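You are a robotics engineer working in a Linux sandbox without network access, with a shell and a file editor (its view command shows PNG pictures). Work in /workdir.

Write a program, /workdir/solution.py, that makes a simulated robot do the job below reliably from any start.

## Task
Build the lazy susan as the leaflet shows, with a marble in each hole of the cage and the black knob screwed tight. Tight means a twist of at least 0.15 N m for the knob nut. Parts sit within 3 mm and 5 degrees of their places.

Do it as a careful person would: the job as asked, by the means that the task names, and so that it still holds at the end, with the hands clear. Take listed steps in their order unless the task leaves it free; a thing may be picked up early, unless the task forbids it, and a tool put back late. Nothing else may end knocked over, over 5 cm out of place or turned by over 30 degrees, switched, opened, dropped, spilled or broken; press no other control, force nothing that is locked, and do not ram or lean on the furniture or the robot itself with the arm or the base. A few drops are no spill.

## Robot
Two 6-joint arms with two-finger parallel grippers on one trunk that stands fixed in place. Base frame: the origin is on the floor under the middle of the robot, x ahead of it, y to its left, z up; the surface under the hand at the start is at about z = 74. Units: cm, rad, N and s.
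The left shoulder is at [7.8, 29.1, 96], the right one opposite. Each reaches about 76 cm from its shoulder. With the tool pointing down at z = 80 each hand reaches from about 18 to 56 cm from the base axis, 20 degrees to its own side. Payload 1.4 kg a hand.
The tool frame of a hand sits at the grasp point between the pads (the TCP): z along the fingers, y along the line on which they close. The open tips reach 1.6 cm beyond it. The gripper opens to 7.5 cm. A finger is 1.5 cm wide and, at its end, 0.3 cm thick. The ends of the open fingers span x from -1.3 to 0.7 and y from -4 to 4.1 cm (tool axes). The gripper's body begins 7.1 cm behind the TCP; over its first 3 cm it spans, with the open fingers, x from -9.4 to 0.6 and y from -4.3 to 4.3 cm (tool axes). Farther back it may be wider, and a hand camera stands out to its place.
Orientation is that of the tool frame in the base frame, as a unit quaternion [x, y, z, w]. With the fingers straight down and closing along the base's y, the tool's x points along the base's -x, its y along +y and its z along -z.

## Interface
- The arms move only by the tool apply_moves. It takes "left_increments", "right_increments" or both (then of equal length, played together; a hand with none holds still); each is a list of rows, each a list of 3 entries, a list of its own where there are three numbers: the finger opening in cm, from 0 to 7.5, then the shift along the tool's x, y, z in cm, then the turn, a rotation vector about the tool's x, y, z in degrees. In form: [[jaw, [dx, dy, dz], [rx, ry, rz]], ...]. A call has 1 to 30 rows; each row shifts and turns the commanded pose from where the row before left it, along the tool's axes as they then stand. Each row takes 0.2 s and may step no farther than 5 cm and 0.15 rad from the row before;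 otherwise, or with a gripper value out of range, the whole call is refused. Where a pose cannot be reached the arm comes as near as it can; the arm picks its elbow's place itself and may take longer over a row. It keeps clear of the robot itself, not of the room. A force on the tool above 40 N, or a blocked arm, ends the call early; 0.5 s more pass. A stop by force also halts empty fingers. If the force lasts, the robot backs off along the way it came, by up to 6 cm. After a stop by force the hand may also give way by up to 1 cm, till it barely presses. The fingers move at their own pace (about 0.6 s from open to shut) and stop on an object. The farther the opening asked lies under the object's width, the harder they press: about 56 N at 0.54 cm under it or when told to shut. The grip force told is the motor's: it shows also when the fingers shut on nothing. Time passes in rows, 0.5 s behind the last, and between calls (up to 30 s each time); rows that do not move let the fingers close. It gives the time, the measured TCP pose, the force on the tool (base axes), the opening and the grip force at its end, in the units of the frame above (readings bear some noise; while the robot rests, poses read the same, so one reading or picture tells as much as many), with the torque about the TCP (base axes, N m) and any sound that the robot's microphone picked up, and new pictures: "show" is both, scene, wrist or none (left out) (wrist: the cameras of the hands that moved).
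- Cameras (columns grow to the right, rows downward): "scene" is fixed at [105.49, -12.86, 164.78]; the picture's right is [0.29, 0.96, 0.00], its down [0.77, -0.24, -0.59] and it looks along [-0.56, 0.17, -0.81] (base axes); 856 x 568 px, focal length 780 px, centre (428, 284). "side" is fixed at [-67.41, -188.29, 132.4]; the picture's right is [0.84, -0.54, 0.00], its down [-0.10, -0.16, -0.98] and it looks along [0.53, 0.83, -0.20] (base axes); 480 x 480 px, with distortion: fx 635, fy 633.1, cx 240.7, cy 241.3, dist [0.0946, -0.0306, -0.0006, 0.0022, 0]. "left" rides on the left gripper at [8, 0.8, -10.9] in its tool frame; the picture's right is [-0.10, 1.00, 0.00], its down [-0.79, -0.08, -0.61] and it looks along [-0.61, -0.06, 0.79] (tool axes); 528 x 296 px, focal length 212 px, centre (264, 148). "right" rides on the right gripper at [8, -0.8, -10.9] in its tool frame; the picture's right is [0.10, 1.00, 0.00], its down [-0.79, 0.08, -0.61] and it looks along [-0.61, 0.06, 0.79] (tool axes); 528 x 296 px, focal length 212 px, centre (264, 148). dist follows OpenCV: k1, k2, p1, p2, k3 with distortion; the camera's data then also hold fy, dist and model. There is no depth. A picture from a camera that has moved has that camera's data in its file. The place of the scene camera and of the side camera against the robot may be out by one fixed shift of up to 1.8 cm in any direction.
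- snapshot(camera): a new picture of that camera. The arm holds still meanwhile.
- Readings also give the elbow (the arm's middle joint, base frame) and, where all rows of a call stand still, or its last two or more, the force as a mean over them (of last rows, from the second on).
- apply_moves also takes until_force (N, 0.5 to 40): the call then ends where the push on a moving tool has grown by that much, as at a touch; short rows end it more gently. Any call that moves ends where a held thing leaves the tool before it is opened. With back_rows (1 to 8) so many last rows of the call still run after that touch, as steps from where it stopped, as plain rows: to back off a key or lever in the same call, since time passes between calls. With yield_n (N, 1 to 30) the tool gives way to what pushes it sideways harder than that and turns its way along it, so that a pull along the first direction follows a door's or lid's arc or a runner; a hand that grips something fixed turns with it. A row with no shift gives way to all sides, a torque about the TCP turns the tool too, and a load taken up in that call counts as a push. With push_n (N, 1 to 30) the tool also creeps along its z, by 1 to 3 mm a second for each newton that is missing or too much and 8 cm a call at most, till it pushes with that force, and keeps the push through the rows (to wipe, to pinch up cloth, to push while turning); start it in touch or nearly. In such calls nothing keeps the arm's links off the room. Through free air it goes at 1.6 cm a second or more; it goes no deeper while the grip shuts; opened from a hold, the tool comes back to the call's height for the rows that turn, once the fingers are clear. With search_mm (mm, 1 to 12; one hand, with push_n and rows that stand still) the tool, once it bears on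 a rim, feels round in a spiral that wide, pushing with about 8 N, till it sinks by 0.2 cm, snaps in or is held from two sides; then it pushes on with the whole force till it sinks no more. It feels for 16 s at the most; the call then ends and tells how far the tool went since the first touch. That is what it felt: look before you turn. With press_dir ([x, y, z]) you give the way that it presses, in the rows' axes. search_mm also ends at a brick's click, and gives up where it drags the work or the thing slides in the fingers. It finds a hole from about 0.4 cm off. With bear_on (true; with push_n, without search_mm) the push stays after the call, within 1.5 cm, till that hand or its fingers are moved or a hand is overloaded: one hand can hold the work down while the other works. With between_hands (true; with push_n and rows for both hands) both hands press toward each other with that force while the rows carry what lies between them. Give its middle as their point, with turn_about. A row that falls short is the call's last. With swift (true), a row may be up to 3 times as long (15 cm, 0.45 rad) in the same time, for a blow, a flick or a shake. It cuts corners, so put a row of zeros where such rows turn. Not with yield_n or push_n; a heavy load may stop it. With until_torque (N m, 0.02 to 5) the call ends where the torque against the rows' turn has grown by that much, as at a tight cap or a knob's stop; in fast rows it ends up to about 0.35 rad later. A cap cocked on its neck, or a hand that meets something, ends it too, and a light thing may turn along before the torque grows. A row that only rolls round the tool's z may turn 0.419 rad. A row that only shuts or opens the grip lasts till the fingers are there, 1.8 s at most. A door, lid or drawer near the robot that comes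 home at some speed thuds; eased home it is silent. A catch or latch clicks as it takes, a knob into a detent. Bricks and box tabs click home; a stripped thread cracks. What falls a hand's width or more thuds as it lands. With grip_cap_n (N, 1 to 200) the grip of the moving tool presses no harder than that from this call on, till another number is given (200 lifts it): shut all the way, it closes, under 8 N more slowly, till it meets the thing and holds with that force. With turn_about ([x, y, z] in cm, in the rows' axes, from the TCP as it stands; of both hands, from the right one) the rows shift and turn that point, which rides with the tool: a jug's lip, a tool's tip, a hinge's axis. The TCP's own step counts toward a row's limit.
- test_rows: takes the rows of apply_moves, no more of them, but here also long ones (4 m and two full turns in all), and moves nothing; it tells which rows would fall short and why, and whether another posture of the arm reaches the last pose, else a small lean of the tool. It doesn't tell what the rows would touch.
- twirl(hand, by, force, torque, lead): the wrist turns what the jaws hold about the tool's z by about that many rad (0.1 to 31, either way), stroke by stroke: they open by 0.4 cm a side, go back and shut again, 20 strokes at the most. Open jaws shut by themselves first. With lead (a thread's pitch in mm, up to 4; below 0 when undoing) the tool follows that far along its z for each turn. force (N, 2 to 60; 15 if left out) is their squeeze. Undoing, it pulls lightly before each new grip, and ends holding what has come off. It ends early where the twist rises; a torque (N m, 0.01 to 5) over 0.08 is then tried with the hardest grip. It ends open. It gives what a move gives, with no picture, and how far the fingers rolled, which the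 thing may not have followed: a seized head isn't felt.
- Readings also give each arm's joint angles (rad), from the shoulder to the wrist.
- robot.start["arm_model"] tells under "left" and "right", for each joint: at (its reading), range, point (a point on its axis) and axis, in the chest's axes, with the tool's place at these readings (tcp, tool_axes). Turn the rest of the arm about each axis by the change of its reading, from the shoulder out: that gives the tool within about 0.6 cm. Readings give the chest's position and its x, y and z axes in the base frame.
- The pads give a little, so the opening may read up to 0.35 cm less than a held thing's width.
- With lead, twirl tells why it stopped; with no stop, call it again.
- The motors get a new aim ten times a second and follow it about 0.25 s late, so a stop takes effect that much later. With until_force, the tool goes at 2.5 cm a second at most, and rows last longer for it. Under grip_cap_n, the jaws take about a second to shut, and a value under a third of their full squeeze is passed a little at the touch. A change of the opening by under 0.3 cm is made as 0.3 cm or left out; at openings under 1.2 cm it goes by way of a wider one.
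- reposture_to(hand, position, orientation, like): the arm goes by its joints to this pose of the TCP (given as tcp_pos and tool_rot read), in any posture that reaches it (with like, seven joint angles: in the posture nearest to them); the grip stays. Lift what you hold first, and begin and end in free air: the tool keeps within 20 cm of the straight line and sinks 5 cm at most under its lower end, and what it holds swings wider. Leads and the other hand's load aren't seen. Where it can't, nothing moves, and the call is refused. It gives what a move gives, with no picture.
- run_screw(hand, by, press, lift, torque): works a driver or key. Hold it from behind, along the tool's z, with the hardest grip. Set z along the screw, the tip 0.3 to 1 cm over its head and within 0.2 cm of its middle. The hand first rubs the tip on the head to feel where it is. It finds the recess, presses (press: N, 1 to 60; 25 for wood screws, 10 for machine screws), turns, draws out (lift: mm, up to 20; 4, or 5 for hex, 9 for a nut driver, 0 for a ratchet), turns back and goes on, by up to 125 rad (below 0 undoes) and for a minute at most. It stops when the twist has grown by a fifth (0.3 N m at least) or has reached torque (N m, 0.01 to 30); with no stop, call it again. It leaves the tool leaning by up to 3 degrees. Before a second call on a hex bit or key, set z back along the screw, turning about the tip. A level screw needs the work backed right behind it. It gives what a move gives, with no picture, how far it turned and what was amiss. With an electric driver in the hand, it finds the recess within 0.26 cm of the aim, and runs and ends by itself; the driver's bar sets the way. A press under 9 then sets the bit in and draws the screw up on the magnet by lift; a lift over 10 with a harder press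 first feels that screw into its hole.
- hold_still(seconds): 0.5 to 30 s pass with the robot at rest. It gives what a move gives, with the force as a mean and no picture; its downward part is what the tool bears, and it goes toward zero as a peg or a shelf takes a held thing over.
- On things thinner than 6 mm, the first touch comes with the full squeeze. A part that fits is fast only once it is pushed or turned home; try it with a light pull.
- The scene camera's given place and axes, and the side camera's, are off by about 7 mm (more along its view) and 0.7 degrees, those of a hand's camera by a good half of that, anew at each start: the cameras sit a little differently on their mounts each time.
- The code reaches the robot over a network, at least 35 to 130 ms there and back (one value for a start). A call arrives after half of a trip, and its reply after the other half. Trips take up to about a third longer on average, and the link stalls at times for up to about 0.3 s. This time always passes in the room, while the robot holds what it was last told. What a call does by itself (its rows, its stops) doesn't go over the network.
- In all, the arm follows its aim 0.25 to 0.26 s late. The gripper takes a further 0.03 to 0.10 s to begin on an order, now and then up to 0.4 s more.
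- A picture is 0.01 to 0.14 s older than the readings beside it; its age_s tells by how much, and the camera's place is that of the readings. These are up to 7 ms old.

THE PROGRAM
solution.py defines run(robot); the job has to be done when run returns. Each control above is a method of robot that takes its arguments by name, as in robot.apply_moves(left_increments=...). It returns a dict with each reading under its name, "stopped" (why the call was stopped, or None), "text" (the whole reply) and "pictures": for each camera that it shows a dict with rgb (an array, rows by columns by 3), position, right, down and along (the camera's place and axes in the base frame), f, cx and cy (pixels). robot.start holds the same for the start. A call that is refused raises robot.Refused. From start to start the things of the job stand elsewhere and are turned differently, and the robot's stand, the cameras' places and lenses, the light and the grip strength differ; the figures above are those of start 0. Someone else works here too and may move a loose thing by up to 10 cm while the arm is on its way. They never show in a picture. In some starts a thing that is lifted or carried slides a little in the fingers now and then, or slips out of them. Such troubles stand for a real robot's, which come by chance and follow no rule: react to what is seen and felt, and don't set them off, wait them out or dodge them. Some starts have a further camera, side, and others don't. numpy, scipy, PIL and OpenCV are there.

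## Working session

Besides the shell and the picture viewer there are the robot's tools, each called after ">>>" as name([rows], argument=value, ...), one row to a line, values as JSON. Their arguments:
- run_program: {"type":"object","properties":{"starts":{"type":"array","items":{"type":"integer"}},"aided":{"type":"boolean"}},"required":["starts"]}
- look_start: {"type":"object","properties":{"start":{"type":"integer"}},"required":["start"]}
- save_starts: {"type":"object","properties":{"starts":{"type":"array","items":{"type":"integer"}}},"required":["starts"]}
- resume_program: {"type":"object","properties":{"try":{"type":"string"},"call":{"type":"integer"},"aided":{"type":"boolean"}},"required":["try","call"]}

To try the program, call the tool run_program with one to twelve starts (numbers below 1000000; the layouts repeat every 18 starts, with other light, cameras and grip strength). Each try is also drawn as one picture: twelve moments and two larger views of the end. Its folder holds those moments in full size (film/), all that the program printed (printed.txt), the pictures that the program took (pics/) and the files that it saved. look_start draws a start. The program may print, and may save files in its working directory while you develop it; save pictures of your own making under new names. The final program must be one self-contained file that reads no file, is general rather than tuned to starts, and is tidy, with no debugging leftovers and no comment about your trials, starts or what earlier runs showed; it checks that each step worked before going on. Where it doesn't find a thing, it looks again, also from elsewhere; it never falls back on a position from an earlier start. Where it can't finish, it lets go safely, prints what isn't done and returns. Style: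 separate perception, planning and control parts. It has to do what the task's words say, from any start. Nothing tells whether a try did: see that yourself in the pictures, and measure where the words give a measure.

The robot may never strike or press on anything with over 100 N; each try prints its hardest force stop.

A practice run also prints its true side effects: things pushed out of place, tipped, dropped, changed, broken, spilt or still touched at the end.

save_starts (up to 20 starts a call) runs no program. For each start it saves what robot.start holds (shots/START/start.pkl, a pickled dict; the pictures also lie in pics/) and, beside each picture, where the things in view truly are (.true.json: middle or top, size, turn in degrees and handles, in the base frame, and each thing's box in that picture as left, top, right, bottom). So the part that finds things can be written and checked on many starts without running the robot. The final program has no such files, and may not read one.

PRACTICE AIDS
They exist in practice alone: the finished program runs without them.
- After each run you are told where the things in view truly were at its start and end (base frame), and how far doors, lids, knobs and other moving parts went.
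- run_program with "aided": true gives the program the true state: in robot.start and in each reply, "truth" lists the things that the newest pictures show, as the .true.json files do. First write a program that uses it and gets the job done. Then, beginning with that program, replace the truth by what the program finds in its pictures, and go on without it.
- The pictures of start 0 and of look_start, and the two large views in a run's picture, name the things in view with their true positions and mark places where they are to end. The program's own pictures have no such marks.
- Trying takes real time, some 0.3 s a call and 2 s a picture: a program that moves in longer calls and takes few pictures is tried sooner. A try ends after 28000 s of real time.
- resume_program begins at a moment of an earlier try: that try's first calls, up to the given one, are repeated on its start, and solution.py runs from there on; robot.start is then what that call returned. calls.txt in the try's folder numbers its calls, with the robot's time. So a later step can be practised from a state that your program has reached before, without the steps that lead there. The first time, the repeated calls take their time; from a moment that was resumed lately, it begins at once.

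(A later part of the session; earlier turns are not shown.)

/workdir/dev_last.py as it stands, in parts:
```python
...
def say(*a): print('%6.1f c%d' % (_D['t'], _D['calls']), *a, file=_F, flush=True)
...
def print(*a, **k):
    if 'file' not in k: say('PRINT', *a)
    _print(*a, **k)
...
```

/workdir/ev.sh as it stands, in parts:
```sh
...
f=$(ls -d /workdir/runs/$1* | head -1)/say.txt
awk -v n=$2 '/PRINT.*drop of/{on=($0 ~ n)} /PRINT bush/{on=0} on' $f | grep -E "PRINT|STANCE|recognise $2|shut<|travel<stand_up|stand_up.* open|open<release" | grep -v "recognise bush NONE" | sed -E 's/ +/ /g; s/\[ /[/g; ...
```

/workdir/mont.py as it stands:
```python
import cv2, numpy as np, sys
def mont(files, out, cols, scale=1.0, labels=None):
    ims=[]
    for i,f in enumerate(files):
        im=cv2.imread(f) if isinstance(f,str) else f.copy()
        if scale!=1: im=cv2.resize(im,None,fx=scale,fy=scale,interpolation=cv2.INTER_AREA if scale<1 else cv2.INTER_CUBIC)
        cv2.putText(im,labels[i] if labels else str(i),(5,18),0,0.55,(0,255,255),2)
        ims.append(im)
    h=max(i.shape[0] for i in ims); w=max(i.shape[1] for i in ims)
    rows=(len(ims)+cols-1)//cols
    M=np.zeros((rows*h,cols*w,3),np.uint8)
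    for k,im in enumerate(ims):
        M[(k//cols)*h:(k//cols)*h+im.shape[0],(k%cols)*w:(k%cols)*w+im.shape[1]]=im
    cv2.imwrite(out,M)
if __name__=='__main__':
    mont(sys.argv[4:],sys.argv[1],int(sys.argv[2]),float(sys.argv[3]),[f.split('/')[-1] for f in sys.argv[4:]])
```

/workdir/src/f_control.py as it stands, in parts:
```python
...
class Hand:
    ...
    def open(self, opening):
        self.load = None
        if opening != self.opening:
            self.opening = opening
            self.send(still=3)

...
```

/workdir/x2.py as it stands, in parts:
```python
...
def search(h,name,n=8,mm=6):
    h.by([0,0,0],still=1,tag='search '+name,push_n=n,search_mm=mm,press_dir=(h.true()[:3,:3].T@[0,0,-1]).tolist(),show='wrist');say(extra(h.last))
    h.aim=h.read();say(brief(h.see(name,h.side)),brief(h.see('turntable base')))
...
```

```bash
cd /workdir && grep -H PROVOKE runs/*/say.txt | sed -E 's/runs.//; s/.say.txt: *[0-9.]+//' | awk '{printf "%s %s %s %s | ", $1,$4,$5,$6; if ($4==7) print ""}'; echo; for r in 025_start1010 027_start2028 027_start3008 036_start4020 035_start4028 047_start5012; do echo $r; awk '/press_home/ && / w 3\.[67]/{p=1} p&&/ease<release/{exit} p' runs/$r/say.txt | grep -v 'EXTRA\|LOOK' | sed -E 's/ +/ /g; s/\[ /[/g; s/ \]/]/g; s/<(attempt|repeat|press_home)//g; s/^ ?[0-9.]+ //; s/ Tz.*//' | cut -c1-175 | awk '/lift_off/{q=1} {print} q&&/advance/{n++} n>=3{exit}' | tail -14; done
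```

```text
025_start1010 0 6.61 13.7 | 025_start1012 0 5.99 14.9 | 025_start1012 1 5.92 14.0 | 025_start1012 2 5.95 14.6 | 025_start1012 3 5.84 14.3 | 025_start1012 4 5.77 15.4 | 025_start1012 5 5.66 14.5 | 025_start1012 6 5.66 12.0 | 025_start1012 7 5.62 14.9 | 
025_start1015 0 5.93 14.2 | 025_start1015 1 5.93 11.8 | 025_start1015 2 5.93 12.1 | 025_start1015 3 5.91 11.9 | 025_start1015 4 5.91 10.8 | 025_start1015 5 5.88 15.0 | 025_start1015 6 5.85 13.5 | 025_start1015 7 5.90 9.9 | 
025_start1016 0 6.49 12.7 | 025_start1017 0 6.00 13.4 | 025_start1017 1 6.03 12.7 | 025_start1017 2 6.03 14.1 | 025_start1017 3 5.99 12.8 | 025_start1017 4 6.00 14.3 | 025_start1017 5 5.99 11.7 | 025_start1017 6 5.96 13.2 | 025_start1017 7 5.98 13.8 | 
025_start13 0 6.00 12.3 | 025_start13 1 6.03 11.1 | 025_start13 2 5.94 14.9 | 025_start13 3 5.95 16.3 | 025_start13 4 5.97 12.7 | 025_start13 5 5.94 11.5 | 025_start13 6 5.91 12.6 | 025_start13 7 5.89 12.6 | 

025_start1010
c224 . r advance n 3 p [30.95 -0.3 83.13] yt 50 22 lag [-0.24 -0.43 0.63] F [-2.5 -3.4 24.4]
c225 . r creep<lift_off n 4 p [30.99 -0.28 83.41] yt 50 23 lag [-0.14 -0.36 -0.35] F [3.5 4. 0.7]
c226 . r look<look n 1 p [31. -0.28 83.41] yt 50 23 lag [-0.13 -0.36 -0.35] F [3. 4.2 -0.4]
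c226 FIT 56 measure_load cage [31.17 -0.05 80.97] sup 0.88 sd [0. 0. 0.01] err [0.09 0.16 0.27] tilt 2/1.2 moved [0.03 0. -0.03] [-0.12 0.67 0.09] 0.1s
c227 . r creep<settle n 2 p [30.93 -0.25 83.41] yt 50 23 lag [-0.04 -0.33 -0.35] F [3.8 4.5 -1.6]
c228 . r creep<settle n 2 p [30.89 -0.2 83.4] yt 50 23 lag [0.03 -0.25 -0.36] F [3.7 3.9 -1.2]
c229 . r creep<settle n 2 p [30.83 -0.23 83.41] yt 50 23 lag [0.04 -0.2 -0.36] F [3.7 5.2 -3.]
c230 . r advance n 3 p [30.75 -0.34 83.13] yt 50 23 lag [-0.04 -0.31 -0.15] F [2.9 2. 4.6]
c231 . r advance n 3 p [30.77 -0.31 82.86] yt 50 24 lag [-0.07 -0.34 0.08] F [-1.8 -1.3 9.2]
c232 . r advance n 3 p [30.76 -0.27 82.61] yt 50 24 lag [-0.12 -0.34 0.33] F [-2.3 -3.4 16.7]
027_start2028
c211 . r advance n 3 p [29.24 0.39 82.96] yt 53 23 lag [-0.01 0.01 0.86] F [-2.9 -4.8 26.5]
c212 . r creep<lift_off n 4 p [29.26 0.44 83.28] yt 53 25 lag [0.07 0.13 -0.17] F [4. 3.2 1.3]
c213 . r look<look n 1 p [29.26 0.44 83.28] yt 53 25 lag [0.07 0.13 -0.17] F [3.6 3. 1.]
c213 FIT 54 measure_load cage [29.41 0.6 80.83] sup 0.88 sd [0. 0. 0.] moved [0.12 -0. -0.06] [0.31 5.25 1.05] 0.1s
c214 . r settle n 2 p [29.1 0.04 83.14] yt 52 27 lag [0.01 -0.08 -0.35] F [3.9 4.6 -1.]
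c215 . r creep<settle n 2 p [29.07 0.12 83.18] yt 53 28 lag [-0.1 -0.22 -0.43] F [0.8 2. -3.7]
c216 . r creep<settle n 2 p [29.12 0.19 83.29] yt 53 28 lag [-0.16 -0.29 -0.4] F [-0.7 -0.8 -3.6]
c217 . r creep<settle n 2 p [29.09 0.24 83.32] yt 53 28 lag [-0.27 -0.32 -0.34] F [-4.2 -4.4 -1.8]
c218 . r settle n 2 p [29.02 0.19 83.17] yt 53 28 lag [-0.41 -0.36 -0.46] F [4.1 4.3 -3.7]
c219 . r creep<settle n 2 p [29.15 0.15 83.2] yt 52 28 lag [-0.41 -0.46 -0.51] F [-0.7 -0.6 -4.7]
c220 . r creep<settle n 2 p [29.11 0.21 83.2] yt 52 28 lag [-0.47 -0.49 -0.56] F [-2.7 -2.8 -4.4]
c221 . r advance n 3 p [29.05 0.18 83.06] yt 53 28 lag [-0.54 -0.51 -0.2] F [0. 0.7 1.6]
c222 . r advance n 3 p [29.16 0.23 82.68] yt 52 28 lag [-0.47 -0.47 -0.08] F [-2.3 -2.7 9.7]
c223 . r advance n 3 p [29.2 0.22 82.42] yt 52 28 lag [-0.4 -0.47 0.15] F [-3.1 -5.1 14.7]
027_start3008
c214 . r advance n 3 p [29.75 -1.85 83.06] yt 50 23 lag [-0.21 -0.1 0.48] F [-4.1 -4.7 21.3]
c215 . r advance n 3 p [29.67 -1.94 82.72] yt 50 23 lag [-0.3 -0.18 0.64] F [-3.9 -5.5 28.2]
c216 . r creep<lift_off n 4 p [29.85 -1.88 83.24] yt 50 25 lag [-0.05 -0.05 -0.23] F [3.5 3.4 0.9]
c217 . r look<look n 1 p [29.85 -1.88 83.25] yt 50 25 lag [-0.05 -0.05 -0.22] F [2.7 4.8 0.8]
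c217 FIT 54 measure_load cage [29.99 -1.71 80.82] sup 0.79 sd [0. 0. 0.01] moved [0.08 -0.01 -0.05] [0.07 3.51 -0.11] 0.1s
c218 . r settle n 2 p [29.64 -2.09 83.13] yt 50 27 lag [-0.11 -0.2 -0.35] F [2.9 5.3 -2.8]
c219 . r creep<settle n 2 p [29.7 -1.98 83.22] yt 50 27 lag [-0.09 -0.25 -0.36] F [-1.4 -1.3 -3.1]
c220 . r creep<settle n 2 p [29.71 -1.97 83.23] yt 50 27 lag [-0.08 -0.29 -0.38] F [-0.9 -1. -3.6]
c221 . r advance n 3 p [29.67 -1.96 82.98] yt 50 27 lag [-0.12 -0.28 -0.13] F [-0.7 -1.4 5.1]
c222 . r advance n 3 p [29.77 -1.95 82.67] yt 50 27 lag [-0.05 -0.27 0.06] F [-2.2 -2.5 9.4]
c223 . r advance n 3 p [29.68 -1.92 82.45] yt 50 28 lag [-0.1 -0.22 0.34] F [-3.1 -4.8 18.7]
036_start4020
c206 . r advance n 3 p [29.82 -0.75 82.71] yt 51 13 lag [0.02 0.3 0.47] F [0.8 1.2 14.4]
c207 . r advance n 3 p [29.87 -0.81 82.46] yt 50 13 lag [0.03 0.25 0.72] F [-1.1 -1.4 21.]
c208 . r advance n 3 p [29.84 -0.88 82.11] yt 50 13 lag [-0.01 0.18 0.86] F [-1.1 -1.4 24.1]
c209 . r creep<lift_off n 4 p [29.85 -0.91 82.35] yt 50 15 lag [0.05 0.2 -0.14] F [3.8 3.8 1.]
c210 . r look<look<review_load n 1 p [29.85 -0.92 82.34] yt 50 15 lag [0.05 0.19 -0.15] F [3.6 4.4 3.2]
c210 FIT 54 measure_load cage [29.76 -1.05 79.84] sup 0.81 sd [0. 0. 0.01] err [-0.08 -0.16 0.04] tilt 7/5.9 moved [0.23 -0.02 -0.1] [0.68 7.11 0.85] 0.2s
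c211 . r settle n 2 p [29.78 -1.02 82.33] yt 50 19 lag [0.07 0.07 -0.15] F [3.6 4.7 2.1]
c212 . r settle n 2 p [29.73 -0.99 82.34] yt 50 20 lag [0.03 -0.02 -0.14] F [4. 4.7 0.1]
c213 . r creep<settle n 2 p [29.7 -0.99 82.36] yt 50 20 lag [-0.03 -0.12 -0.13] F [2.7 2.8 -0.1]
c214 . r creep<settle n 2 p [29.67 -0.84 82.37] yt 51 20 lag [-0.12 -0.08 -0.1] F [-2.1 -4.1 -0.4]
c215 . r creep<settle n 2 p [29.75 -0.9 82.32] yt 51 20 lag [-0.13 -0.11 -0.13] F [-4.2 -4.2 -0.8]
c216 . r advance n 3 p [29.81 -0.93 82.21] yt 50 20 lag [-0.07 -0.14 0.26] F [-4.9 -5.5 10.9]
c217 . r advance n 3 p [29.73 -0.89 81.91] yt 50 20 lag [-0.12 -0.12 0.46] F [-2.1 -3.9 18.7]
c218 . r advance n 3 p [29.7 -0.85 81.45] yt 51 20 lag [-0.17 -0.07 0.49] F [-2.7 -3.5 19.]
035_start4028
c276 . r advance n 3 p [30.15 -3.03 83.02] yt 48 27 lag [-0.17 -0.23 0.71] F [-3.8 -5.5 25.]
c277 . r creep<lift_off n 4 p [30.07 -3.1 83.41] yt 48 28 lag [-0.18 -0.23 -0.22] F [3.5 4. -3.1]
c278 . r look<look<review_load n 1 p [30.06 -3.1 83.4] yt 48 28 lag [-0.19 -0.23 -0.22] F [4.2 4.2 -2.2]
c278 FIT 72 measure_load cage [30.37 -2.8 80.97] sup 0.92 sd [0. 0. 0.] err [1.78 -0.07 0.17] tilt 2/1.6 moved [0.07 -0.02 -0.05] [0.14 2.46 -0.46] 0.1s
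c279 . r settle n 2 p [30.09 -3.32 83.4] yt 48 30 lag [-0.14 -0.44 -0.25] F [3.3 4.5 -3.]
c280 . r creep<settle n 2 p [30.04 -3.04 83.52] yt 48 30 lag [-0.14 -0.4 -0.13] F [-2.3 -3.4 -0.7]
c281 . r creep<settle n 2 p [30.03 -3.07 83.4] yt 48 30 lag [-0.15 -0.39 -0.13] F [-1.2 -1.2 0.7]
c282 . r advance n 3 p [29.98 -3.01 82.98] yt 48 29 lag [-0.21 -0.33 -0.05] F [0.5 -1.3 3.5]
c283 . r advance n 3 p [30.05 -3.04 82.72] yt 48 30 lag [-0.17 -0.33 0.19] F [-2. -2.6 10.1]
c284 . r advance n 3 p [30.1 -3.11 82.4] yt 48 30 lag [-0.11 -0.38 0.37] F [-4.7 -4.5 18.7]
047_start5012
c198 . r advance n 3 p [29.81 0.03 82.45] yt 52 23 lag [0.02 -0.29 0.93] F [-5.2 -7.2 29.4]
c199 . r creep<lift_off n 4 p [29.88 0.18 83.08] yt 52 25 lag [0.14 -0.07 0.17] F [2.1 2. 5.6]
c200 . r look<look<review_load n 1 p [29.87 0.18 83.08] yt 52 25 lag [0.14 -0.07 0.17] F [2. 1.6 4.7]
c200 FIT 54 measure_load cage [29.79 0.08 80.66] sup 0.88 sd [0. 0. 0.] err [-0.37 0.47 0.13] tilt 14/13.8 moved [0.32 0.02 -0.25] [1.68 15.02 3.21] 0.2s
c201 . r settle n 3 p [29.67 -0.32 82.78] yt 51 36 lag [0.14 -0.28 0.] F [2.6 1.8 1.8]
c202 . r settle n 2 p [29.51 -0.31 82.79] yt 52 38 lag [-0. -0.41 -0.2] F [2.6 4. 1.1]
c203 . r creep<settle n 2 p [29.62 -0.36 82.8] yt 51 38 lag [-0.02 -0.61 -0.42] F [2.2 2.7 -1.]
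c204 . r creep<settle n 2 p [29.55 -0.17 82.95] yt 52 38 lag [-0.11 -0.6 -0.49] F [-1.5 -2. -4.2]
c205 . r creep<settle n 2 p [29.63 -0.27 82.93] yt 51 38 lag [-0.13 -0.72 -0.6] F [1.8 2.8 -3.3]
c206 . r creep<settle n 2 p [29.62 -0.22 82.96] yt 52 38 lag [-0.17 -0.78 -0.67] F [-0.3 -1.5 -4.5]
c207 . r creep<settle n 2 p [29.61 -0.2 83.01] yt 52 38 lag [-0.22 -0.82 -0.7] F [-1.3 -1.5 -5.8]
c208 . r advance n 3 p [29.6 -0.24 82.81] yt 52 38 lag [-0.23 -0.86 -0.41] F [-1.6 -1.3 1.3]
c209 . r advance n 3 p [29.61 -0.24 82.59] yt 52 38 lag [-0.23 -0.89 -0.13] F [-5.7 -7.8 19.]
c210 . r advance n 3 p [29.54 -0.22 82.1] yt 52 38 lag [-0.3 -0.89 -0.13] F [-5.5 -9. 18.4]
```

```bash
cd /workdir && r=052_start7016; awk '/line_up/ && / w 1\.[89]/{p=1} p&&/look_on_post/{n++} n>=3{exit} p' runs/$r/say.txt | grep -v 'EXTRA\|LOOK' | sed -E 's/ +/ /g; s/\[ /[/g; s/ \]/]/g; s/<(attempt|repeat|press_home)//g; s/^ ?[0-9.]+ //; s/ Tz.*//' | cut -c1-165 | head -150
```

```text
c130 . r travel<go_over_stack<line_up n 25 p [29.9 -4.63 90.92] yt 47 46 lag [0.07 0.23 0.29] F [-2. -4.6 -1.9]
c131 . r look<look<go_over_stack n 1 p [29.91 -4.63 90.92] yt 47 46 lag [0.08 0.23 0.29] F [-2.5 -3. -1.6]
c131 FIT 46 find_again stack [30.42 -4.17 73.85] sup 0.99 sd [0.09 0.11 0.09] err [2.23 0.27 -0.15] tilt 0/0.5 0.0s
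c131 FIT 46 measure_load bush [29.87 -4.63 86.62] sup 0.77 sd [0.02 0.03 0.01] err [1.92 -0.11 0.16] tilt 1/1.9 moved [-0.06 0.05 0.02] [-0.45 -0.49 0.48] 0.0s
c132 . r settle<thread n 3 p [30.21 -4.26 88.76] yt 47 43 lag [-0.25 -0.05 -0.03] F [-2.3 -5.3 -0.9]
c133 . r creep<settle<thread n 2 p [30.67 -3.8 88.94] yt 47 43 lag [-0.13 0.11 -0.02] F [-2.7 -3.5 -0.4]
c134 . r advance<thread n 3 p [30.67 -3.8 88.63] yt 46 43 lag [-0.09 0.19 0.16] F [0.1 -0.5 3.]
c135 . r advance<thread n 3 p [30.62 -3.81 88.2] yt 47 43 lag [-0.09 0.25 0.15] F [-0.1 -1.8 3.7]
c136 . r creep<settle<probe n 2 p [30.64 -3.93 88.1] yt 46 43 lag [-0.05 0.24 0.1] F [0.5 0.6 1.9]
c137 . r creep<advance<probe n 2 p [30.61 -3.85 88.02] yt 47 44 lag [-0.06 0.29 0.21] F [0.6 -0.9 4.5]
c138 . r creep<advance<probe n 2 p [30.85 -3.59 87.99] yt 46 44 lag [0.19 0.6 0.38] F [-3.4 -5. 4.2]
c139 . r creep<advance<probe n 2 p [30.89 -3.64 87.99] yt 46 44 lag [0.39 0.75 0.58] F [1.3 1. 5.2]
c140 . r creep<advance<probe n 2 p [30.9 -3.66 88.] yt 46 45 lag [0.6 0.91 0.78] F [1.7 0.8 5.2]
c141 . r creep<advance<probe n 2 p [30.86 -3.64 87.96] yt 46 45 lag [0.78 1.1 0.95] F [2.6 0.5 8.]
c142 . r creep<advance<probe n 2 p [30.8 -3.65 87.94] yt 46 45 lag [0.92 1.3 1.12] F [1.1 0.5 9.2]
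c143 . r creep<lift_off<thread n 3 p [30.46 -4.11 88.03] yt 46 45 lag [0.64 0.9 0.44] F [1.9 2.1 -1.4]
c144 . r creep<settle<probe n 2 p [30.09 -4.31 87.91] yt 46 44 lag [0.23 0.59 0.22] F [3. 2.4 -0.5]
c145 . r creep<settle<probe n 3 p [30.39 -4.1 88.1] yt 46 44 lag [0.13 0.49 0.19] F [-3.5 -4.2 -0.7]
c146 . r creep<settle<probe n 2 p [30.39 -4.11 88.1] yt 46 44 lag [-0.01 0.36 0.15] F [-1.3 -2.4 -0.8]
c147 . r creep<settle<probe n 2 p [30.62 -3.92 88.2] yt 46 44 lag [0.08 0.41 0.2] F [-4.5 -3.6 -0.5]
c148 . r creep<settle<probe n 2 p [30.57 -3.91 88.19] yt 46 44 lag [0.1 0.45 0.24] F [0.6 0.3 0.9]
c149 . r creep<advance<probe n 2 p [30.55 -4. 88.01] yt 46 44 lag [0.06 0.37 0.26] F [-0.6 -1. 4.2]
c150 . r creep<advance<probe n 2 p [30.7 -3.85 87.98] yt 46 44 lag [0.2 0.47 0.43] F [-3.6 -3.4 5.3]
c151 . r creep<advance<probe n 2 p [30.74 -3.63 87.96] yt 46 44 lag [0.31 0.74 0.62] F [-3.7 -3.8 7.7]
c152 . r creep<advance<probe n 2 p [30.83 -3.59 87.95] yt 46 45 lag [0.51 0.98 0.8] F [0.3 0.6 8.7]
c153 . r creep<advance<probe n 2 p [30.94 -3.66 87.9] yt 46 45 lag [0.8 1.14 0.94] F [0.2 0.9 9.3]
c154 . r creep<lift_off<thread n 3 p [30.37 -4.29 87.87] yt 46 44 lag [0.28 0.56 0.16] F [2.6 4.1 -1.4]
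c155 . r creep<settle<probe n 2 p [30.49 -4.25 88.03] yt 46 44 lag [0.09 0.33 0.06] F [-2.8 -1. -2.9]
c156 . r creep<settle<probe n 2 p [30.78 -3.83 88.29] yt 46 44 lag [0.19 0.51 0.2] F [-3.8 -3.1 0.3]
c157 . r creep<settle<probe n 2 p [30.73 -4.06 88.1] yt 46 44 lag [0.18 0.4 0.15] F [2.1 3.1 0.]
c158 . r creep<settle<probe n 2 p [30.66 -4.02 88.12] yt 46 44 lag [0.13 0.36 0.12] F [0. 0.2 -0.7]
c159 . r creep<settle<probe n 2 p [30.69 -4.02 88.15] yt 46 44 lag [0.1 0.31 0.13] F [-1.8 -0.4 -3.3]
c160 . r creep<advance<probe n 2 p [30.76 -3.84 88.08] yt 46 44 lag [0.13 0.43 0.26] F [-2.7 -2.7 -0.6]
c161 . r creep<advance<probe n 2 p [30.7 -3.84 87.95] yt 46 44 lag [0.06 0.49 0.34] F [-0.3 -1.2 4.9]
c162 . r creep<advance<probe n 2 p [30.97 -3.76 87.95] yt 46 44 lag [0.29 0.62 0.54] F [-3.9 -3.6 4.6]
c163 . r creep<advance<probe n 2 p [30.96 -3.64 87.93] yt 46 44 lag [0.42 0.85 0.71] F [-0.5 -0.1 8.2]
c164 . r creep<advance<probe n 2 p [31. -3.67 87.9] yt 46 45 lag [0.59 1.01 0.89] F [-3.3 -3.6 8.9]
c165 . r creep<advance<probe n 2 p [31.08 -3.68 87.87] yt 46 45 lag [0.84 1.18 1.05] F [-2.1 -3.4 4.8]
c166 . r creep<advance<probe n 2 p [31.04 -3.64 87.85] yt 46 45 lag [1.04 1.4 1.23] F [-3.4 -2.3 7.7]
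c167 . r creep<advance<probe n 2 p [31.04 -3.64 87.82] yt 46 46 lag [1.26 1.62 1.39] F [-0.4 -0.7 11.9]
c168 . r creep<lift_off<thread n 3 p [30.4 -4.31 87.9] yt 46 45 lag [0.68 1.02 0.62] F [4.1 4.9 -0.5]
c169 . r settle<probe<thread n 2 p [30.37 -4.27 88.] yt 46 44 lag [0.45 0.87 0.53] F [-1.5 -2.3 -1.2]
c170 . r creep<settle<probe n 2 p [30.45 -4.32 87.99] yt 46 43 lag [0.29 0.69 0.4] F [1. 2.7 2.1]
c171 . r creep<settle<probe n 2 p [30.59 -4.29 88.02] yt 46 43 lag [0.25 0.52 0.29] F [-3.8 -1.8 -0.9]
c172 . r creep<settle<probe n 2 p [30.56 -4.17 88.08] yt 46 43 lag [0.16 0.44 0.24] F [-4.4 -3.7 -0.4]
c173 . r creep<settle<probe n 2 p [30.58 -4.2 88.03] yt 46 43 lag [0.07 0.3 0.13] F [-3.4 -4. -1.1]
c174 . r creep<settle<probe n 2 p [30.69 -4.06 88.16] yt 46 43 lag [0.1 0.32 0.16] F [-3.3 -2.6 -1.3]
c175 . r creep<advance<probe n 2 p [30.69 -4.11 87.94] yt 46 42 lag [0.08 0.25 0.15] F [-2.2 -1.6 0.4]
c176 . r creep<advance<probe n 2 p [30.66 -4.03 87.79] yt 46 42 lag [0.02 0.26 0.2] F [-0.9 -2.3 2.]
c177 . r creep<advance<probe n 2 p [30.73 -3.99 87.56] yt 46 42 lag [0.03 0.29 0.19] F [-4. -2.6 -0.5]
c178 . r creep<advance<probe n 2 p [30.69 -4.03 87.38] yt 46 41 lag [-0.03 0.24 0.22] F [-3.3 -1.3 -0.3]
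c179 . r advance<probe<thread n 2 p [30.59 -4.01 87.07] yt 46 42 lag [-0.08 0.33 0.12] F [2.9 3.8 -0.1]
c180 . r advance<probe<thread n 2 p [30.58 -4.09 86.79] yt 46 43 lag [-0.11 0.32 0.07] F [1.2 3.3 -0.4]
c181 . r advance n 3 p [30.52 -4.11 86.51] yt 46 43 lag [-0.17 0.3 0.29] F [-2.9 -1.3 6.7]
c182 . r advance n 3 p [30.48 -4.14 86.14] yt 47 43 lag [-0.24 0.27 0.42] F [-8.7 -8.8 23.9]
c183 . r creep<lift_off n 4 p [30.41 -4.14 87.07] yt 47 46 lag [-0.15 0.41 0.04] F [3.9 3.7 -0.4]
c184 . r look<look<review_load n 1 p [30.41 -4.14 87.07] yt 47 46 lag [-0.15 0.41 0.04] F [3.8 3.7 -2.3]
c184 FIT 47 measure_load bush [30.12 -4.48 82.88] sup 0.88 sd [0.02 0.03 0.01] err [1.72 -0.16 0.23] tilt 5/0.3 moved [0.19 -0.02 -0.36] [0.11 1.69 -0.16] 0.0s
c185 . r creep<settle n 2 p [30.48 -4.07 86.9] yt 47 45 lag [-0.38 0.14 -0.13] F [-4.5 -4.9 0.1]
c186 . r creep<settle n 2 p [30.48 -3.97 86.82] yt 47 44 lag [-0.62 -0.07 -0.35] F [-5.3 -5.6 0.6]
c187 . r creep<settle n 2 p [30.55 -4. 86.82] yt 47 44 lag [-0.81 -0.33 -0.57] F [-3.4 -2.7 -2.1]
c188 . r creep<settle n 2 p [30.84 -3.72 87.17] yt 47 44 lag [-0.71 -0.31 -0.45] F [-3.1 -1.9 1.3]
c189 . r creep<settle n 2 p [30.82 -3.72 87.15] yt 47 44 lag [-0.69 -0.34 -0.38] F [-1.5 -0.8 1.8]
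c190 . r creep<settle n 2 p [30.78 -3.63 86.97] yt 47 44 lag [-0.71 -0.29 -0.47] F [-4. -5.3 0.4]
c191 . r creep<settle n 2 p [30.82 -3.66 86.98] yt 47 44 lag [-0.68 -0.27 -0.54] F [-3. -3.5 -0.3]
c192 . r advance n 3 p [30.74 -3.67 86.67] yt 47 44 lag [-0.76 -0.28 -0.35] F [-2. -4. 4.5]
c193 . r advance n 3 p [30.85 -3.75 86.46] yt 47 44 lag [-0.7 -0.36 -0.06] F [-7.6 -8.7 17.]
c194 . r advance n 3 p [30.78 -3.78 86.05] yt 47 44 lag [-0.76 -0.46 0.04] F [-15. -15.3 26.8]
c195 . r creep<lift_off n 4 p [30.81 -3.7 86.96] yt 47 47 lag [-0.57 -0.21 -0.48] F [2.9 2.4 -1.7]
c196 . r look<look<review_load n 1 p [30.81 -3.7 86.97] yt 47 47 lag [-0.57 -0.21 -0.47] F [2.2 2.1 -2.5]
c196 FIT 48 measure_load bush [30.47 -4.11 82.82] sup 0.82 sd [0.02 0.03 0.01] err [1.76 -0.2 0.37] tilt 6/0.4 moved [0.08 -0. -0.16] [-0.11 0.82 0.07] 0.0s
c197 . r creep<settle n 2 p [30.82 -3.71 86.96] yt 47 47 lag [-0.62 -0.23 -0.48] F [0.6 -0.2 -0.6]
c198 . r advance n 3 p [30.84 -3.76 86.5] yt 46 46 lag [-0.61 -0.28 -0.44] F [-3.2 -3.1 6.1]
c199 . r advance n 3 p [31.05 -3.48 86.42] yt 47 47 lag [-0.39 -0.03 -0.03] F [-6.3 -5.8 14.]
c200 . r advance n 3 p [31.03 -3.47 86.29] yt 47 48 lag [-0.24 0.14 0.33] F [-10.7 -11.9 23.1]
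c201 . r creep<lift_off n 4 p [31.04 -3.53 87.24] yt 46 50 lag [-0.09 0.22 -0.01] F [2.8 3. -2.5]
c202 . r look<look<review_load n 1 p [31.04 -3.53 87.24] yt 46 50 lag [-0.09 0.22 -0.01] F [2.4 4. -1.7]
c202 FIT 49 measure_load bush [30.75 -3.9 83.13] sup 0.78 sd [0.02 0.03 0.01] err [1.64 -0.29 0.27] tilt 6/3.1 moved [0.07 0. -0.18] [-0.1 0.44 0.08] 0.0s
c203 . r settle n 2 p [31.12 -3.45 87.5] yt 47 49 lag [0.08 0.42 0.31] F [-1.7 -3. -2.3]
c204 . r settle n 2 p [31.09 -3.46 87.4] yt 47 48 lag [0.21 0.58 0.5] F [-3.4 -3.2 -0.6]
c205 . r creep<settle n 2 p [31.07 -3.51 87.32] yt 47 48 lag [0.37 0.74 0.59] F [1.2 1.1 1.8]
c206 . r creep<settle n 2 p [31.06 -3.55 87.26] yt 47 48 lag [0.52 0.88 0.62] F [2. 1.7 -2.]
c207 . r settle n 2 p [31.08 -3.55 87.3] yt 47 48 lag [0.66 0.97 0.73] F [-0.9 -1.4 -1.5]
c208 . r creep<settle n 2 p [31.04 -3.54 87.3] yt 47 48 lag [0.78 1.1 0.81] F [4.6 4.5 -0.1]
c209 . r creep<settle n 2 p [31. -3.65 87.29] yt 47 48 lag [0.88 1.13 0.87] F [4.8 5.8 -1.3]
c210 . r advance n 3 p [30.93 -3.58 86.83] yt 47 48 lag [0.8 1.19 0.92] F [2.6 -0.4 3.4]
c211 . r advance n 3 p [30.99 -3.62 86.44] yt 47 48 lag [0.8 1.19 1.02] F [1.2 0.1 6.8]
c212 . r advance n 3 p [30.96 -3.73 86.02] yt 47 48 lag [0.75 1.1 1.11] F [-7.5 -8.1 20.3]
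c213 . r creep<lift_off n 4 p [30.8 -3.91 86.74] yt 46 49 lag [0.71 1.03 0.65] F [4.2 5.6 -2.8]
c214 . r look<look<review_load n 1 p [30.8 -3.92 86.74] yt 46 49 lag [0.71 1.02 0.65] F [3.9 5. -4.]
c214 FIT 50 measure_load bush [30.42 -4.4 82.64] sup 0.72 sd [0.03 0.03 0.01] err [1.65 -0.45 0.19] tilt 7/1.7 moved [0.03 -0. -0.03] [-0.09 0.05 0.04] 0.0s
c215 . r settle n 2 p [30.78 -3.75 86.74] yt 47 47 lag [0.66 0.86 0.71] F [-2.2 -2.2 -0.5]
c216 . r creep<settle n 2 p [30.72 -3.68 86.66] yt 47 47 lag [0.57 0.8 0.64] F [-1.5 -3. 0.8]
c217 . r creep<settle n 2 p [30.77 -3.72 86.62] yt 47 47 lag [0.54 0.68 0.55] F [-3. -3.8 1.3]
c218 . r creep<settle n 2 p [30.77 -3.7 86.65] yt 47 47 lag [0.51 0.58 0.49] F [-2.3 -2.7 -1.7]
c219 . r creep<settle n 2 p [30.73 -3.67 86.64] yt 47 47 lag [0.43 0.51 0.42] F [-1.1 -2.9 0.9]
c220 . r creep<settle n 2 p [30.74 -3.64 86.63] yt 47 47 lag [0.36 0.45 0.34] F [-5.3 -6.1 4.5]
c221 . r creep<settle n 2 p [30.73 -3.62 86.66] yt 47 46 lag [0.26 0.41 0.3] F [-3.1 -5.4 0.4]
c222 . r advance n 3 p [30.75 -3.65 86.52] yt 47 46 lag [0.28 0.38 0.66] F [-7.3 -9.4 21.1]
c223 . r creep<lift_off n 4 p [30.73 -3.85 87.28] yt 47 48 lag [0.39 0.32 0.17] F [4.2 4.2 -2.1]
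c224 . r look<look<review_load n 1 p [30.73 -3.85 87.28] yt 47 48 lag [0.39 0.32 0.17] F [3.9 5.1 -2.1]
c224 FIT 51 measure_load bush [30.32 -4.36 83.19] sup 0.79 sd [0.02 0.03 0.01] err [1.66 -0.39 0.24] tilt 7/1.4 moved [0. -0. -0.01] [0.1 -0.15 -0.09] 0.0s
c225 . r settle n 2 p [30.68 -3.54 87.25] yt 47 47 lag [0.23 0.24 0.2] F [-3.3 -4.4 -0.3]
c226 . r creep<settle n 2 p [30.75 -3.55 87.07] yt 47 46 lag [0.16 0.13 0.02] F [-2.7 -4.6 0.]
c227 . r creep<settle n 2 p [30.74 -3.5 87.2] yt 47 46 lag [0.08 0.06 -0.01] F [-0.3 -4.1 -2.5]
c228 . r creep<settle n 2 p [30.71 -3.49 87.19] yt 47 46 lag [-0.05 -0.02 -0.07] F [1.2 -1.8 0.1]
c229 . r creep<settle n 2 p [30.73 -3.49 87.2] yt 47 46 lag [-0.15 -0.1 -0.11] F [-3. -5.4 0.1]
c230 . r creep<settle n 2 p [30.77 -3.52 87.15] yt 47 46 lag [-0.21 -0.22 -0.21] F [-5.2 -5.5 0.4]
c231 . r creep<settle n 2 p [30.8 -3.48 87.14] yt 47 45 lag [-0.26 -0.31 -0.3] F [-4.7 -6.2 -0.3]
c232 . r advance n 3 p [30.78 -3.48 86.76] yt 47 45 lag [-0.28 -0.31 -0.17] F [-4.3 -4.3 11.3]
c233 . r advance n 3 p [30.91 -3.39 86.65] yt 47 46 lag [-0.16 -0.23 0.21] F [-6.9 -7.8 17.]
c234 . r advance n 3 p [30.99 -3.42 86.21] yt 46 46 lag [-0.01 -0.19 0.27] F [-12. -13.6 25.6]
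c235 . r creep<lift_off n 4 p [30.9 -3.34 87.25] yt 47 49 lag [0.05 0.03 -0.09] F [3.7 3.9 -1.3]
c236 . r look<look<review_load n 1 p [30.9 -3.34 87.26] yt 47 49 lag [0.05 0.03 -0.08] F [4.2 3.6 -1.1]
c236 FIT 52 measure_load bush [30.37 -4. 83.23] sup 0.79 sd [0.03 0.04 0.01] err [1.52 -0.2 0.28] tilt 9/2.1 moved [0.08 -0. -0.18] [0.06 3.56 -0.05] 0.0s
c237 . r settle n 2 p [30.96 -3.52 87.22] yt 47 50 lag [0.07 -0.03 -0.16] F [3.4 3.2 -0.8]
c238 . r creep<settle n 2 p [30.9 -3.43 87.3] yt 47 50 lag [0.04 -0.03 -0.14] F [2.9 2.4 -2.8]
c239 . r open<release n 3 p [30.88 -3.37 87.31] yt 47 50 lag [0.02 0.03 -0.12] F [0.7 1. -0.9]
c240 . r move<release n 4 p [31.11 -3.17 90.13] yt 47 51 lag [0.27 0.25 0.17] F [1. -0.2 -3.7]
c241 . r travel<look_on_post n 9 p [28.4 -7.08 89.44] yt 47 8 lag [0.29 0.27 0.1] F [-4.3 -4.1 -1.8]
c242 . r look<look<look_on_post n 1 p [28.38 -7.1 89.45] yt 47 8 lag [0.27 0.25 0.11] F [-3.5 -3.3 -1.6]
```

```bash
cd /workdir && cat > st16.py <<'EOF'
import glob,re,collections,sys,numpy as np
rows=collections.defaultdict(list)
lo=int(sys.argv[1]) if len(sys.argv)>1 else 24
for f in sorted(glob.glob('runs/*/say.txt')):
    if int(f[5:8])<lo: continue
    S={}
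    for l in open(f):
        m=re.search(r' \. [lr] (\S+) .*yt (\S+) (\S+) .* F \[(.*?)\].* w ([\d.]+)',l)
        if not m: continue
        tag=m.group(1);w=float(m.group(5));F=np.array(m.group(4).split(),float)
        part='cage' if abs(w-3.7)<.12 else 'top' if abs(w-4.26)<.2 else 'bush' if abs(w-1.87)<.12 else 'washer' if abs(w-3.03)<.12 else 'knob' if abs(w-3.42)<.12 else None
        if not part or not re.search('thread|probe|press_home',tag): continue
        s=S.setdefault(part,dict(tilt=float(m.group(3)),miss=0,catch=0,F=0,n=0))
        s['n']+=1;s['F']=max(s['F'],np.linalg.norm(F))
        s['miss']+=tag.startswith('creep<lift_off<thread');s['catch']+=tag.startswith('creep<lift_off<press_home')
    for p,s in S.items(): rows[p].append((s['tilt'],s['miss'],s['catch'],s['F'],s['n'],f[5:-8]))
for p,R in rows.items():
    print(p)
    for lo,hi in [(0,10),(10,15),(15,20),(20,25),(25,30),(30,35),(35,40),(40,60)]:
        r=[x for x in R if lo<=x[0]<hi]
        if r: print('  tilt %d-%d n %d  misses mean %.1f max %d  with catch %d (max %d)  Fmax %.0f'%(lo,hi,len(r),np.mean([x[1] for x in r]),max(x[1] for x in r),sum(x[2]>0 for x in r),max(x[2] for x in r),max(x[3] for x in r)))
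EOF
python st16.py; cat src/e_planning.py
```

```text
bush
  tilt 0-10 n 10  misses mean 0.0 max 0  with catch 0 (max 0)  Fmax 14
  tilt 25-30 n 1  misses mean 0.0 max 0  with catch 0 (max 0)  Fmax 20
  tilt 30-35 n 24  misses mean 0.0 max 1  with catch 0 (max 0)  Fmax 24
  tilt 35-40 n 39  misses mean 0.2 max 3  with catch 2 (max 2)  Fmax 27
  tilt 40-60 n 17  misses mean 1.0 max 3  with catch 7 (max 6)  Fmax 35
cage
  tilt 0-10 n 1  misses mean 0.0 max 0  with catch 0 (max 0)  Fmax 24
  tilt 15-20 n 3  misses mean 1.0 max 3  with catch 1 (max 1)  Fmax 29
  tilt 20-25 n 57  misses mean 0.3 max 4  with catch 7 (max 5)  Fmax 39
  tilt 25-30 n 14  misses mean 0.5 max 4  with catch 1 (max 1)  Fmax 30
  tilt 35-40 n 1  misses mean 1.0 max 1  with catch 0 (max 0)  Fmax 20
top
  tilt 0-10 n 60  misses mean 1.4 max 20  with catch 1 (max 3)  Fmax 27
  tilt 10-15 n 10  misses mean 0.2 max 1  with catch 0 (max 0)  Fmax 14
  tilt 15-20 n 3  misses mean 0.0 max 0  with catch 0 (max 0)  Fmax 16
  tilt 20-25 n 1  misses mean 1.0 max 1  with catch 0 (max 0)  Fmax 13
washer
  tilt 10-15 n 11  misses mean 0.0 max 0  with catch 0 (max 0)  Fmax 15
  tilt 15-20 n 26  misses mean 0.7 max 10  with catch 0 (max 0)  Fmax 16
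  tilt 20-25 n 13  misses mean 0.0 max 0  with catch 0 (max 0)  Fmax 21
knob
  tilt 0-10 n 49  misses mean 1.6 max 16  with catch 0 (max 0)  Fmax 16
  tilt 20-25 n 1  misses mean 0.0 max 0  with catch 0 (max 0)  Fmax 9
  tilt 30-35 n 8  misses mean 0.0 max 0  with catch 0 (max 0)  Fmax 8
  tilt 35-40 n 16  misses mean 0.0 max 0  with catch 0 (max 0)  Fmax 11
  tilt 40-60 n 10  misses mean 0.0 max 0  with catch 0 (max 0)  Fmax 9
# ---------------------------------------------------------------- planning

CRUISE_Z = TABLE_Z + BOLT_TIP + 1.8
# From an arm's foot: as far as it picks things up, and as far as it works from straight above.
FARTHEST, FARTHEST_WORK = 68.0, 44.5
# What comes lowest when a hand slants: the corner of the gripper's body, or the camera.
HAND_ENDS = [[-9.4, 0, -7.1], [9.5, 0, -10.5]]

# Views for learning an arm's errors: yaw from the bearing, tilt, side lean (degrees), aim to the side, distance.
CALIBRATION_VIEWS = [(0, 15, 0, 0, 33), (40, 10, 0, 0, 31), (30, 15, 0, -0.5, 31), (15, 15, 20, 0, 30),
                     (0, 35, 0, 0, 31), (-15, 15, -20, 0, 30), (-30, 15, 0, 0.5, 31), (-65, 0, 0, 0, 27),
                     (0, 0, 0, 0, 25)]
# Where to look for a bare place, from the middle of the table's near part.
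SITE_VIEWS = [(0, -12, 0), (0, 12, 0), (-8, 0, 0)]
# Two rounds of views over the table: bearing (degrees), distance from the arm's foot, tilt (degrees).
SURVEY_ROUNDS = [[(-28, 23, 0), (-22, 39, 4), (25, 39, 4), (32, 23, 0)],
                 [(45, 32, 5), (0, 46, 15), (-50, 34, 5), (0, 20, -10)]]


def lowest(tool, opening, load=None):
    """The height of the lowest point of the fingers and of what they hold."""
    points = apply(tool, np.concatenate(Fingers(opening).corners))
    if load:
        rim = load.shape.radius * circle(ALONG_X, ALONG_Y, 1, 1)[0]
        points = np.r_[points, apply(tool @ load.pose, rim)]
    return points[:, 2].min()


def backed(tool, distance):
    return tool @ make_pose([0, 0, -distance])


def gripping(thing, axes):
    """The tool pose with these axes that grips a thing."""
    grip = thing.shape.grip
    tool = make_pose(apply(thing.pose, grip.height * UP) - axes @ [-0.05, 0, grip.depth], axes)
    too_low = thing.pose[2, 3] + grip.floor - lowest(tool, grip.opening)
    return backed(tool, max(too_low, 0) / -axes[2, 2])


def surface_points(things):
    """Points on the upper rims of the things' solids."""
    rims = [apply(thing.pose, solid.outer * circle(ALONG_X, ALONG_Y, solid.outer, 0.5)[0] + solid.high * UP)
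            for thing in things for solid in thing.shape.solids]
    return np.concatenate([np.zeros((0, 3)), *rims])


def collides(tool, opening, points, margin):
    """Whether any of the points lies within a margin beside the fingers, the gripper's body or its camera."""
    x, y, z = apply(inverse(tool), points).T
    front = np.interp(z, [-4.4, 0.7, 1.6], [-4.6, -1.2, -0.3])
    thickness = np.interp(z, [-6, -4, -1.4, 1.6], [3.6, 1.8, 0.7, 0.3])
    beside = abs(y) - opening / 2
    finger = (z < 1.6) & (x > front - margin) & (x < 0.7 + margin) & (beside > -margin) & (beside < thickness + margin)
    body = (z < margin - 7.1) & (x > -9.4 - margin) & (x < 0.7 + margin) & (abs(y) < 4.5 + margin)
    camera = np.linalg.norm([x - 8, y, z + 10.9], axis=0) < 3 + margin
    return (finger | body | camera).any()


def finger_clutter(view, tool, thing):
    """How much of the way that the fingertips close along is crossed by sharp edges, such as a tray's wall."""
    shape = thing.shape
    way = np.linspace(shape.radius + 0.2, shape.grip.opening / 2 + 0.6, 12)
    points = apply(tool, [[x, side * y, z] for side in (-1, 1) for z, front in ((1.5, -0.7), (0.8, -1.3), (0, -1.9))
                          for x in np.linspace(front, 0.9, 9) for y in way])
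    drum = thing._replace(shape=Shape("", [Solid(0, shape.radius, 0, shape.height)], []))
    edges = view.clutter(points, sharp_only=True) * ~view.hides(points, [drum], 0.3)
    return edges.reshape(-1, len(way)).max(1).mean()


def crowding(model, tool, opening, points):
    """A cost for how near a tool pose comes to the points and to the robot's own body."""
    margins = ((0.1, 1.0), (0.5, 0.1), (1.0, 0.03))
    return (sum(weight * collides(tool, opening, points, margin) for margin, weight in margins)
            + sum(0.3 * (not model.clears_body(backed(tool, distance))) for distance in (0, 9.5)))


def repetition(tool, failed_yaws):
    """A cost for coming at a thing the way that has failed before."""
    return sum(0.5 * np.cos(yaw_of(tool) - yaw) ** 8 for yaw in failed_yaws)


def plan_grasp(model, thing, obstacles=(), view=None, failed_yaws=()):
    """The tool pose for gripping a thing that is within reach and clearest of what lies around; else None."""
    bearing, points, options = model.bearing(thing.pose[:3, 3]), surface_points(obstacles), []
    small = thing.shape in (MARBLE, WASHER, KNOB)
    for swing in np.arange(-105, 106, 15) * DEG if small else np.array([-15, 0, 15]) * DEG:
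        for tilt in np.arange(0, 49, 4) * DEG:
            sideways = thing.shape is MARBLE and tilt < 17 * DEG
            tool = gripping(thing, tool_axes(bearing, tilt, swing) if sideways else tool_axes(bearing + swing, tilt))
            if model.reaches(raised(tool, 2.5)):
                cost = 0.06 * abs(swing) + 0.15 * tilt + 0.2 * tilt * abs(swing)
                cost += crowding(model, tool, thing.shape.grip.opening, points) + repetition(tool, failed_yaws)
                options.append((cost + (0.6 * finger_clutter(view, tool, thing) if view and small else 0), tool))
                break
    return min(options, key=lambda option: option[0])[1] if options else None


def cheapest_slanted(model, options, floor):
    """Of (cost, tool pose) pairs, the cheapest pose in reach whose body and camera keep well over the floor."""
    for _, tool in sorted(options, key=lambda option: option[0]):
        way = [raised(tool, 2.5)] + [backed(tool, distance) for distance in (0, 2.5, 5, 7)]
        if apply(tool, HAND_ENDS)[:, 2].min() > floor + 1.5 and all(
                model.clears_body(moved(pose, -1.5 * ALONG_X)) and model.reaches(pose, 1.0) for pose in way):
            return tool
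    return None


def top_toward(thing, direction):
    """The direction of that top end of a toppled part which points the most this way."""
    return max(thing.shape.tops @ thing.pose[:3, :3].T, key=lambda top: top @ direction)


def plan_slanted_grasp(model, thing, obstacles, failed_yaws):
    """A grasp across a toppled part that comes from its top's side as far as it can, so as to stand it up."""
    points, options = surface_points(obstacles), []
    for yaw in model.bearing(thing.pose[:3, 3]) + np.arange(-108, 109, 6) * DEG:
        for tilt in np.arange(-32, 49, 8) * DEG:
            tool = gripping(thing, tool_axes(yaw, tilt))
            top = top_toward(thing, -tool[:3, 2])
            # The closing fingers turn a long part square to them.
            skew = abs(top @ tool[:3, 1])
            if skew < (0.8 if len(thing.shape.tops) > 1 else 0.3):
                cost = max(top @ tool[:3, 2], -0.6) + skew + 0.1 * abs(tilt) + repetition(tool, failed_yaws)
                options.append((cost + crowding(model, tool, thing.shape.grip.opening, points), tool))
    return cheapest_slanted(model, options, thing.pose[2, 3])


def plan_set_down(model, load, deck, obstacles):
    """The tool pose that stands a toppled load on a deck round the bolt, or else lays it there to be stood next."""
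    top, outward, points, options = top_toward(load, -UP), model.outward(deck), surface_points(obstacles), []
    middle, standing = apply(load.pose, load.shape.grip.height * UP), np.arctan2(-top[0], -top[2])
    for tilt in standing + np.array([0, -90, 90]) * DEG:
        height = Toppled.MIDDLE if tilt == standing else load.shape.part.radius
        for yaw in model.bearing(deck) + np.arange(-90, 91, 15) * DEG:
            axes = tool_axes(yaw, tilt)
            for way in circle(ALONG_X, ALONG_Y, 1, 1)[0]:
                tool = make_pose(deck + 6.2 * way + height * UP - axes @ middle, axes)
                cost = 0.2 * axes[:, 2] @ way - axes @ top @ (2 * UP + 0.3 * (way - outward))
                cost -= 0.3 * way @ outward * (tilt != standing)
                options.append((cost + crowding(model, tool, load.shape.grip.opening, points), tool))
    return cheapest_slanted(model, options, TABLE_Z + 1)


def carrying(load, target, yaw):
    """The tool pose, of about this yaw, that brings a held part to the target pose."""
    spin = yaw - yaw_of(target @ inverse(load.pose))
    return target @ upright(0, spin) @ inverse(load.pose)


def in_reach(model, pose):
    """The pose, drawn toward the arm's foot or pushed off the robot's body as far as it takes to get there."""
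    outward = model.outward(pose[:3, 3])
    way = -outward if model.clears_body(pose) else unit(outward + ALONG_X)
    shifted = (moved(pose, k * way) for k in range(13))
    return next((p for p in shifted if model.clears_body(p) and model.reaches(p, 0.7)), pose)


def glide(start, goal):
    """Poses along a straight line, turning about the vertical the way that doesn't wind the wrist up."""
    spin = yaw_of(goal) - yaw_of(start)
    rest = difference(moved(goal, 0, -spin * UP), start)
    count = int(max(np.linalg.norm(rest[:3]) / 3.0, abs(spin) / 0.13, np.linalg.norm(rest[3:]) / 0.13)) + 1
    return [moved(moved(start, f * rest[:3], f * rest[3:]), 0, f * spin * UP) for f in np.arange(1, count + 1) / count]


def route(model, start, goal, opening, load, height):
    """Poses that go up to a clear height, across and down to the goal."""
    def clear(pose):
        return in_reach(model, raised(pose, max(height - lowest(pose, opening, load), 0)))

    first, last = clear(start), clear(goal)
    return glide(start, first) + [clear(pose) for pose in glide(first, last)] + glide(last, goal)


def viewpoint(model, target, swing, tilt, lean, aside, distance):
    """A tool pose from which the camera shows the target above the fingers; None if there is none in reach."""
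    for k in (0, 1, -1, 2, -2, 3, -3, 4):
        axes = tool_axes(model.bearing(target) + swing * DEG, (tilt + 6 * k) * DEG) @ rotation([lean * DEG, 0, 0])
        eye = target - (distance + 2 * max(k, 0)) * axes @ model.mount[:3, :3] @ unit(np.array([aside, -0.25, 1]))
        tool = make_pose(eye - axes @ model.mount[:3, 3], axes)
        if lowest(tool, 7.5) > CRUISE_Z and model.clears_body(tool) and model.reaches(tool):
            return tool
    return None


def survey_poses(model, views):
    poses = [make_pose(model.foot * [1, 1, 0] + rotation(bearing * DEG * UP) @ [distance, 0, TABLE_Z + 21],
                       tool_axes(bearing * DEG, tilt * DEG)) for bearing, distance, tilt in views]
    return [pose for pose in poses if model.clears_body(pose) and model.reaches(pose, 0.5)]


def rest_pose(model, centre):
    """A pose out of the other hand's way, from which the camera shows the place of the work."""
    place = np.array([27.0, centre[1] + 33 * np.sign(model.foot[1]), TABLE_Z + 23])
    yaw = model.bearing(place) + np.clip(heading(centre - place) - model.bearing(place), -70 * DEG, 70 * DEG)
    return make_pose(place, tool_axes(yaw, 22 * DEG))


def choose_site(views, base, feet):
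    """A bare place on the table for the base, where both hands reach it from straight above."""
    spots = grid((ALONG_X, 14, 0.25), (ALONG_Y, 14, 0.25))
    radii = np.linalg.norm(spots, axis=1)
    weights = np.interp(radii, [10.3, 10.4, 14], [0.05, 0.004, 0])

    def cost(site):
        points = site + spots
        shown = np.array([view.shows(points, dark=True) & ~view.hides(points, [base], 1.2) for view in views])
        clutter = (0.01 + (shown * [view.clutter(points) for view in views]).sum(0)) / (0.1 + shown.sum(0))
        clutter *= apart(points.T, base.pose[:3, 3]) > 11
        distances = np.array([apart(site, foot) for foot in feet])
        return weights @ clutter + 0.1 * (np.maximum(distances - 39, 0) ** 2).sum()

    middle = np.mean(feet, 0) * [1, 1, 0] + [29, 0, TABLE_Z]
    sites = middle + grid((ALONG_X, 5, 1), (ALONG_Y, 12, 1.5))
    return min((site for site in sites if max(apart(site, foot) for foot in feet) < FARTHEST_WORK - 1), key=cost)
```

```bash
cd /workdir && cat runs/050_start7016/printed.txt; ls runs/050_start7016/pics/*.png | sed 's/.*\///; s/.png//' | awk -F_ '$1>140 && $1<520' | tr '\n' ' '; grep -v 'apply_moves$' runs/050_start7016/calls.txt | head
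```

```text
The lazy susan is built.
143_right 146_right 149_right 152_right 162_right 204_right 217_right 230_right 239_right 291_right 294_right 307_right 311_left 316_right 318_right 320_right 322_right 324_right 327_right 329_right 331_right 333_right 335_right 338_right 340_right 342_right 346_right 375_right 377_right 379_right 383_right 412_right 414_right 416_right 419_right 421_right 432_left 434_left 457_right 493_left 497_right 498_left 501_right 503_right 515_left 516_right 
```

```bash
cd /workdir && P=runs/050_start7016/pics && python mont.py v/m7016.png 4 0.75 $(for n in 152_right 162_right 204_right 217_right 239_right 291_right 294_right 307_right 311_left 316_right 318_right 335_right 340_right 342_right 346_right 375_right 379_right 383_right 412_right 416_right 421_right 432_left 434_left 457_right; do echo $P/$n.png; done)
```

```text
(no output)
```

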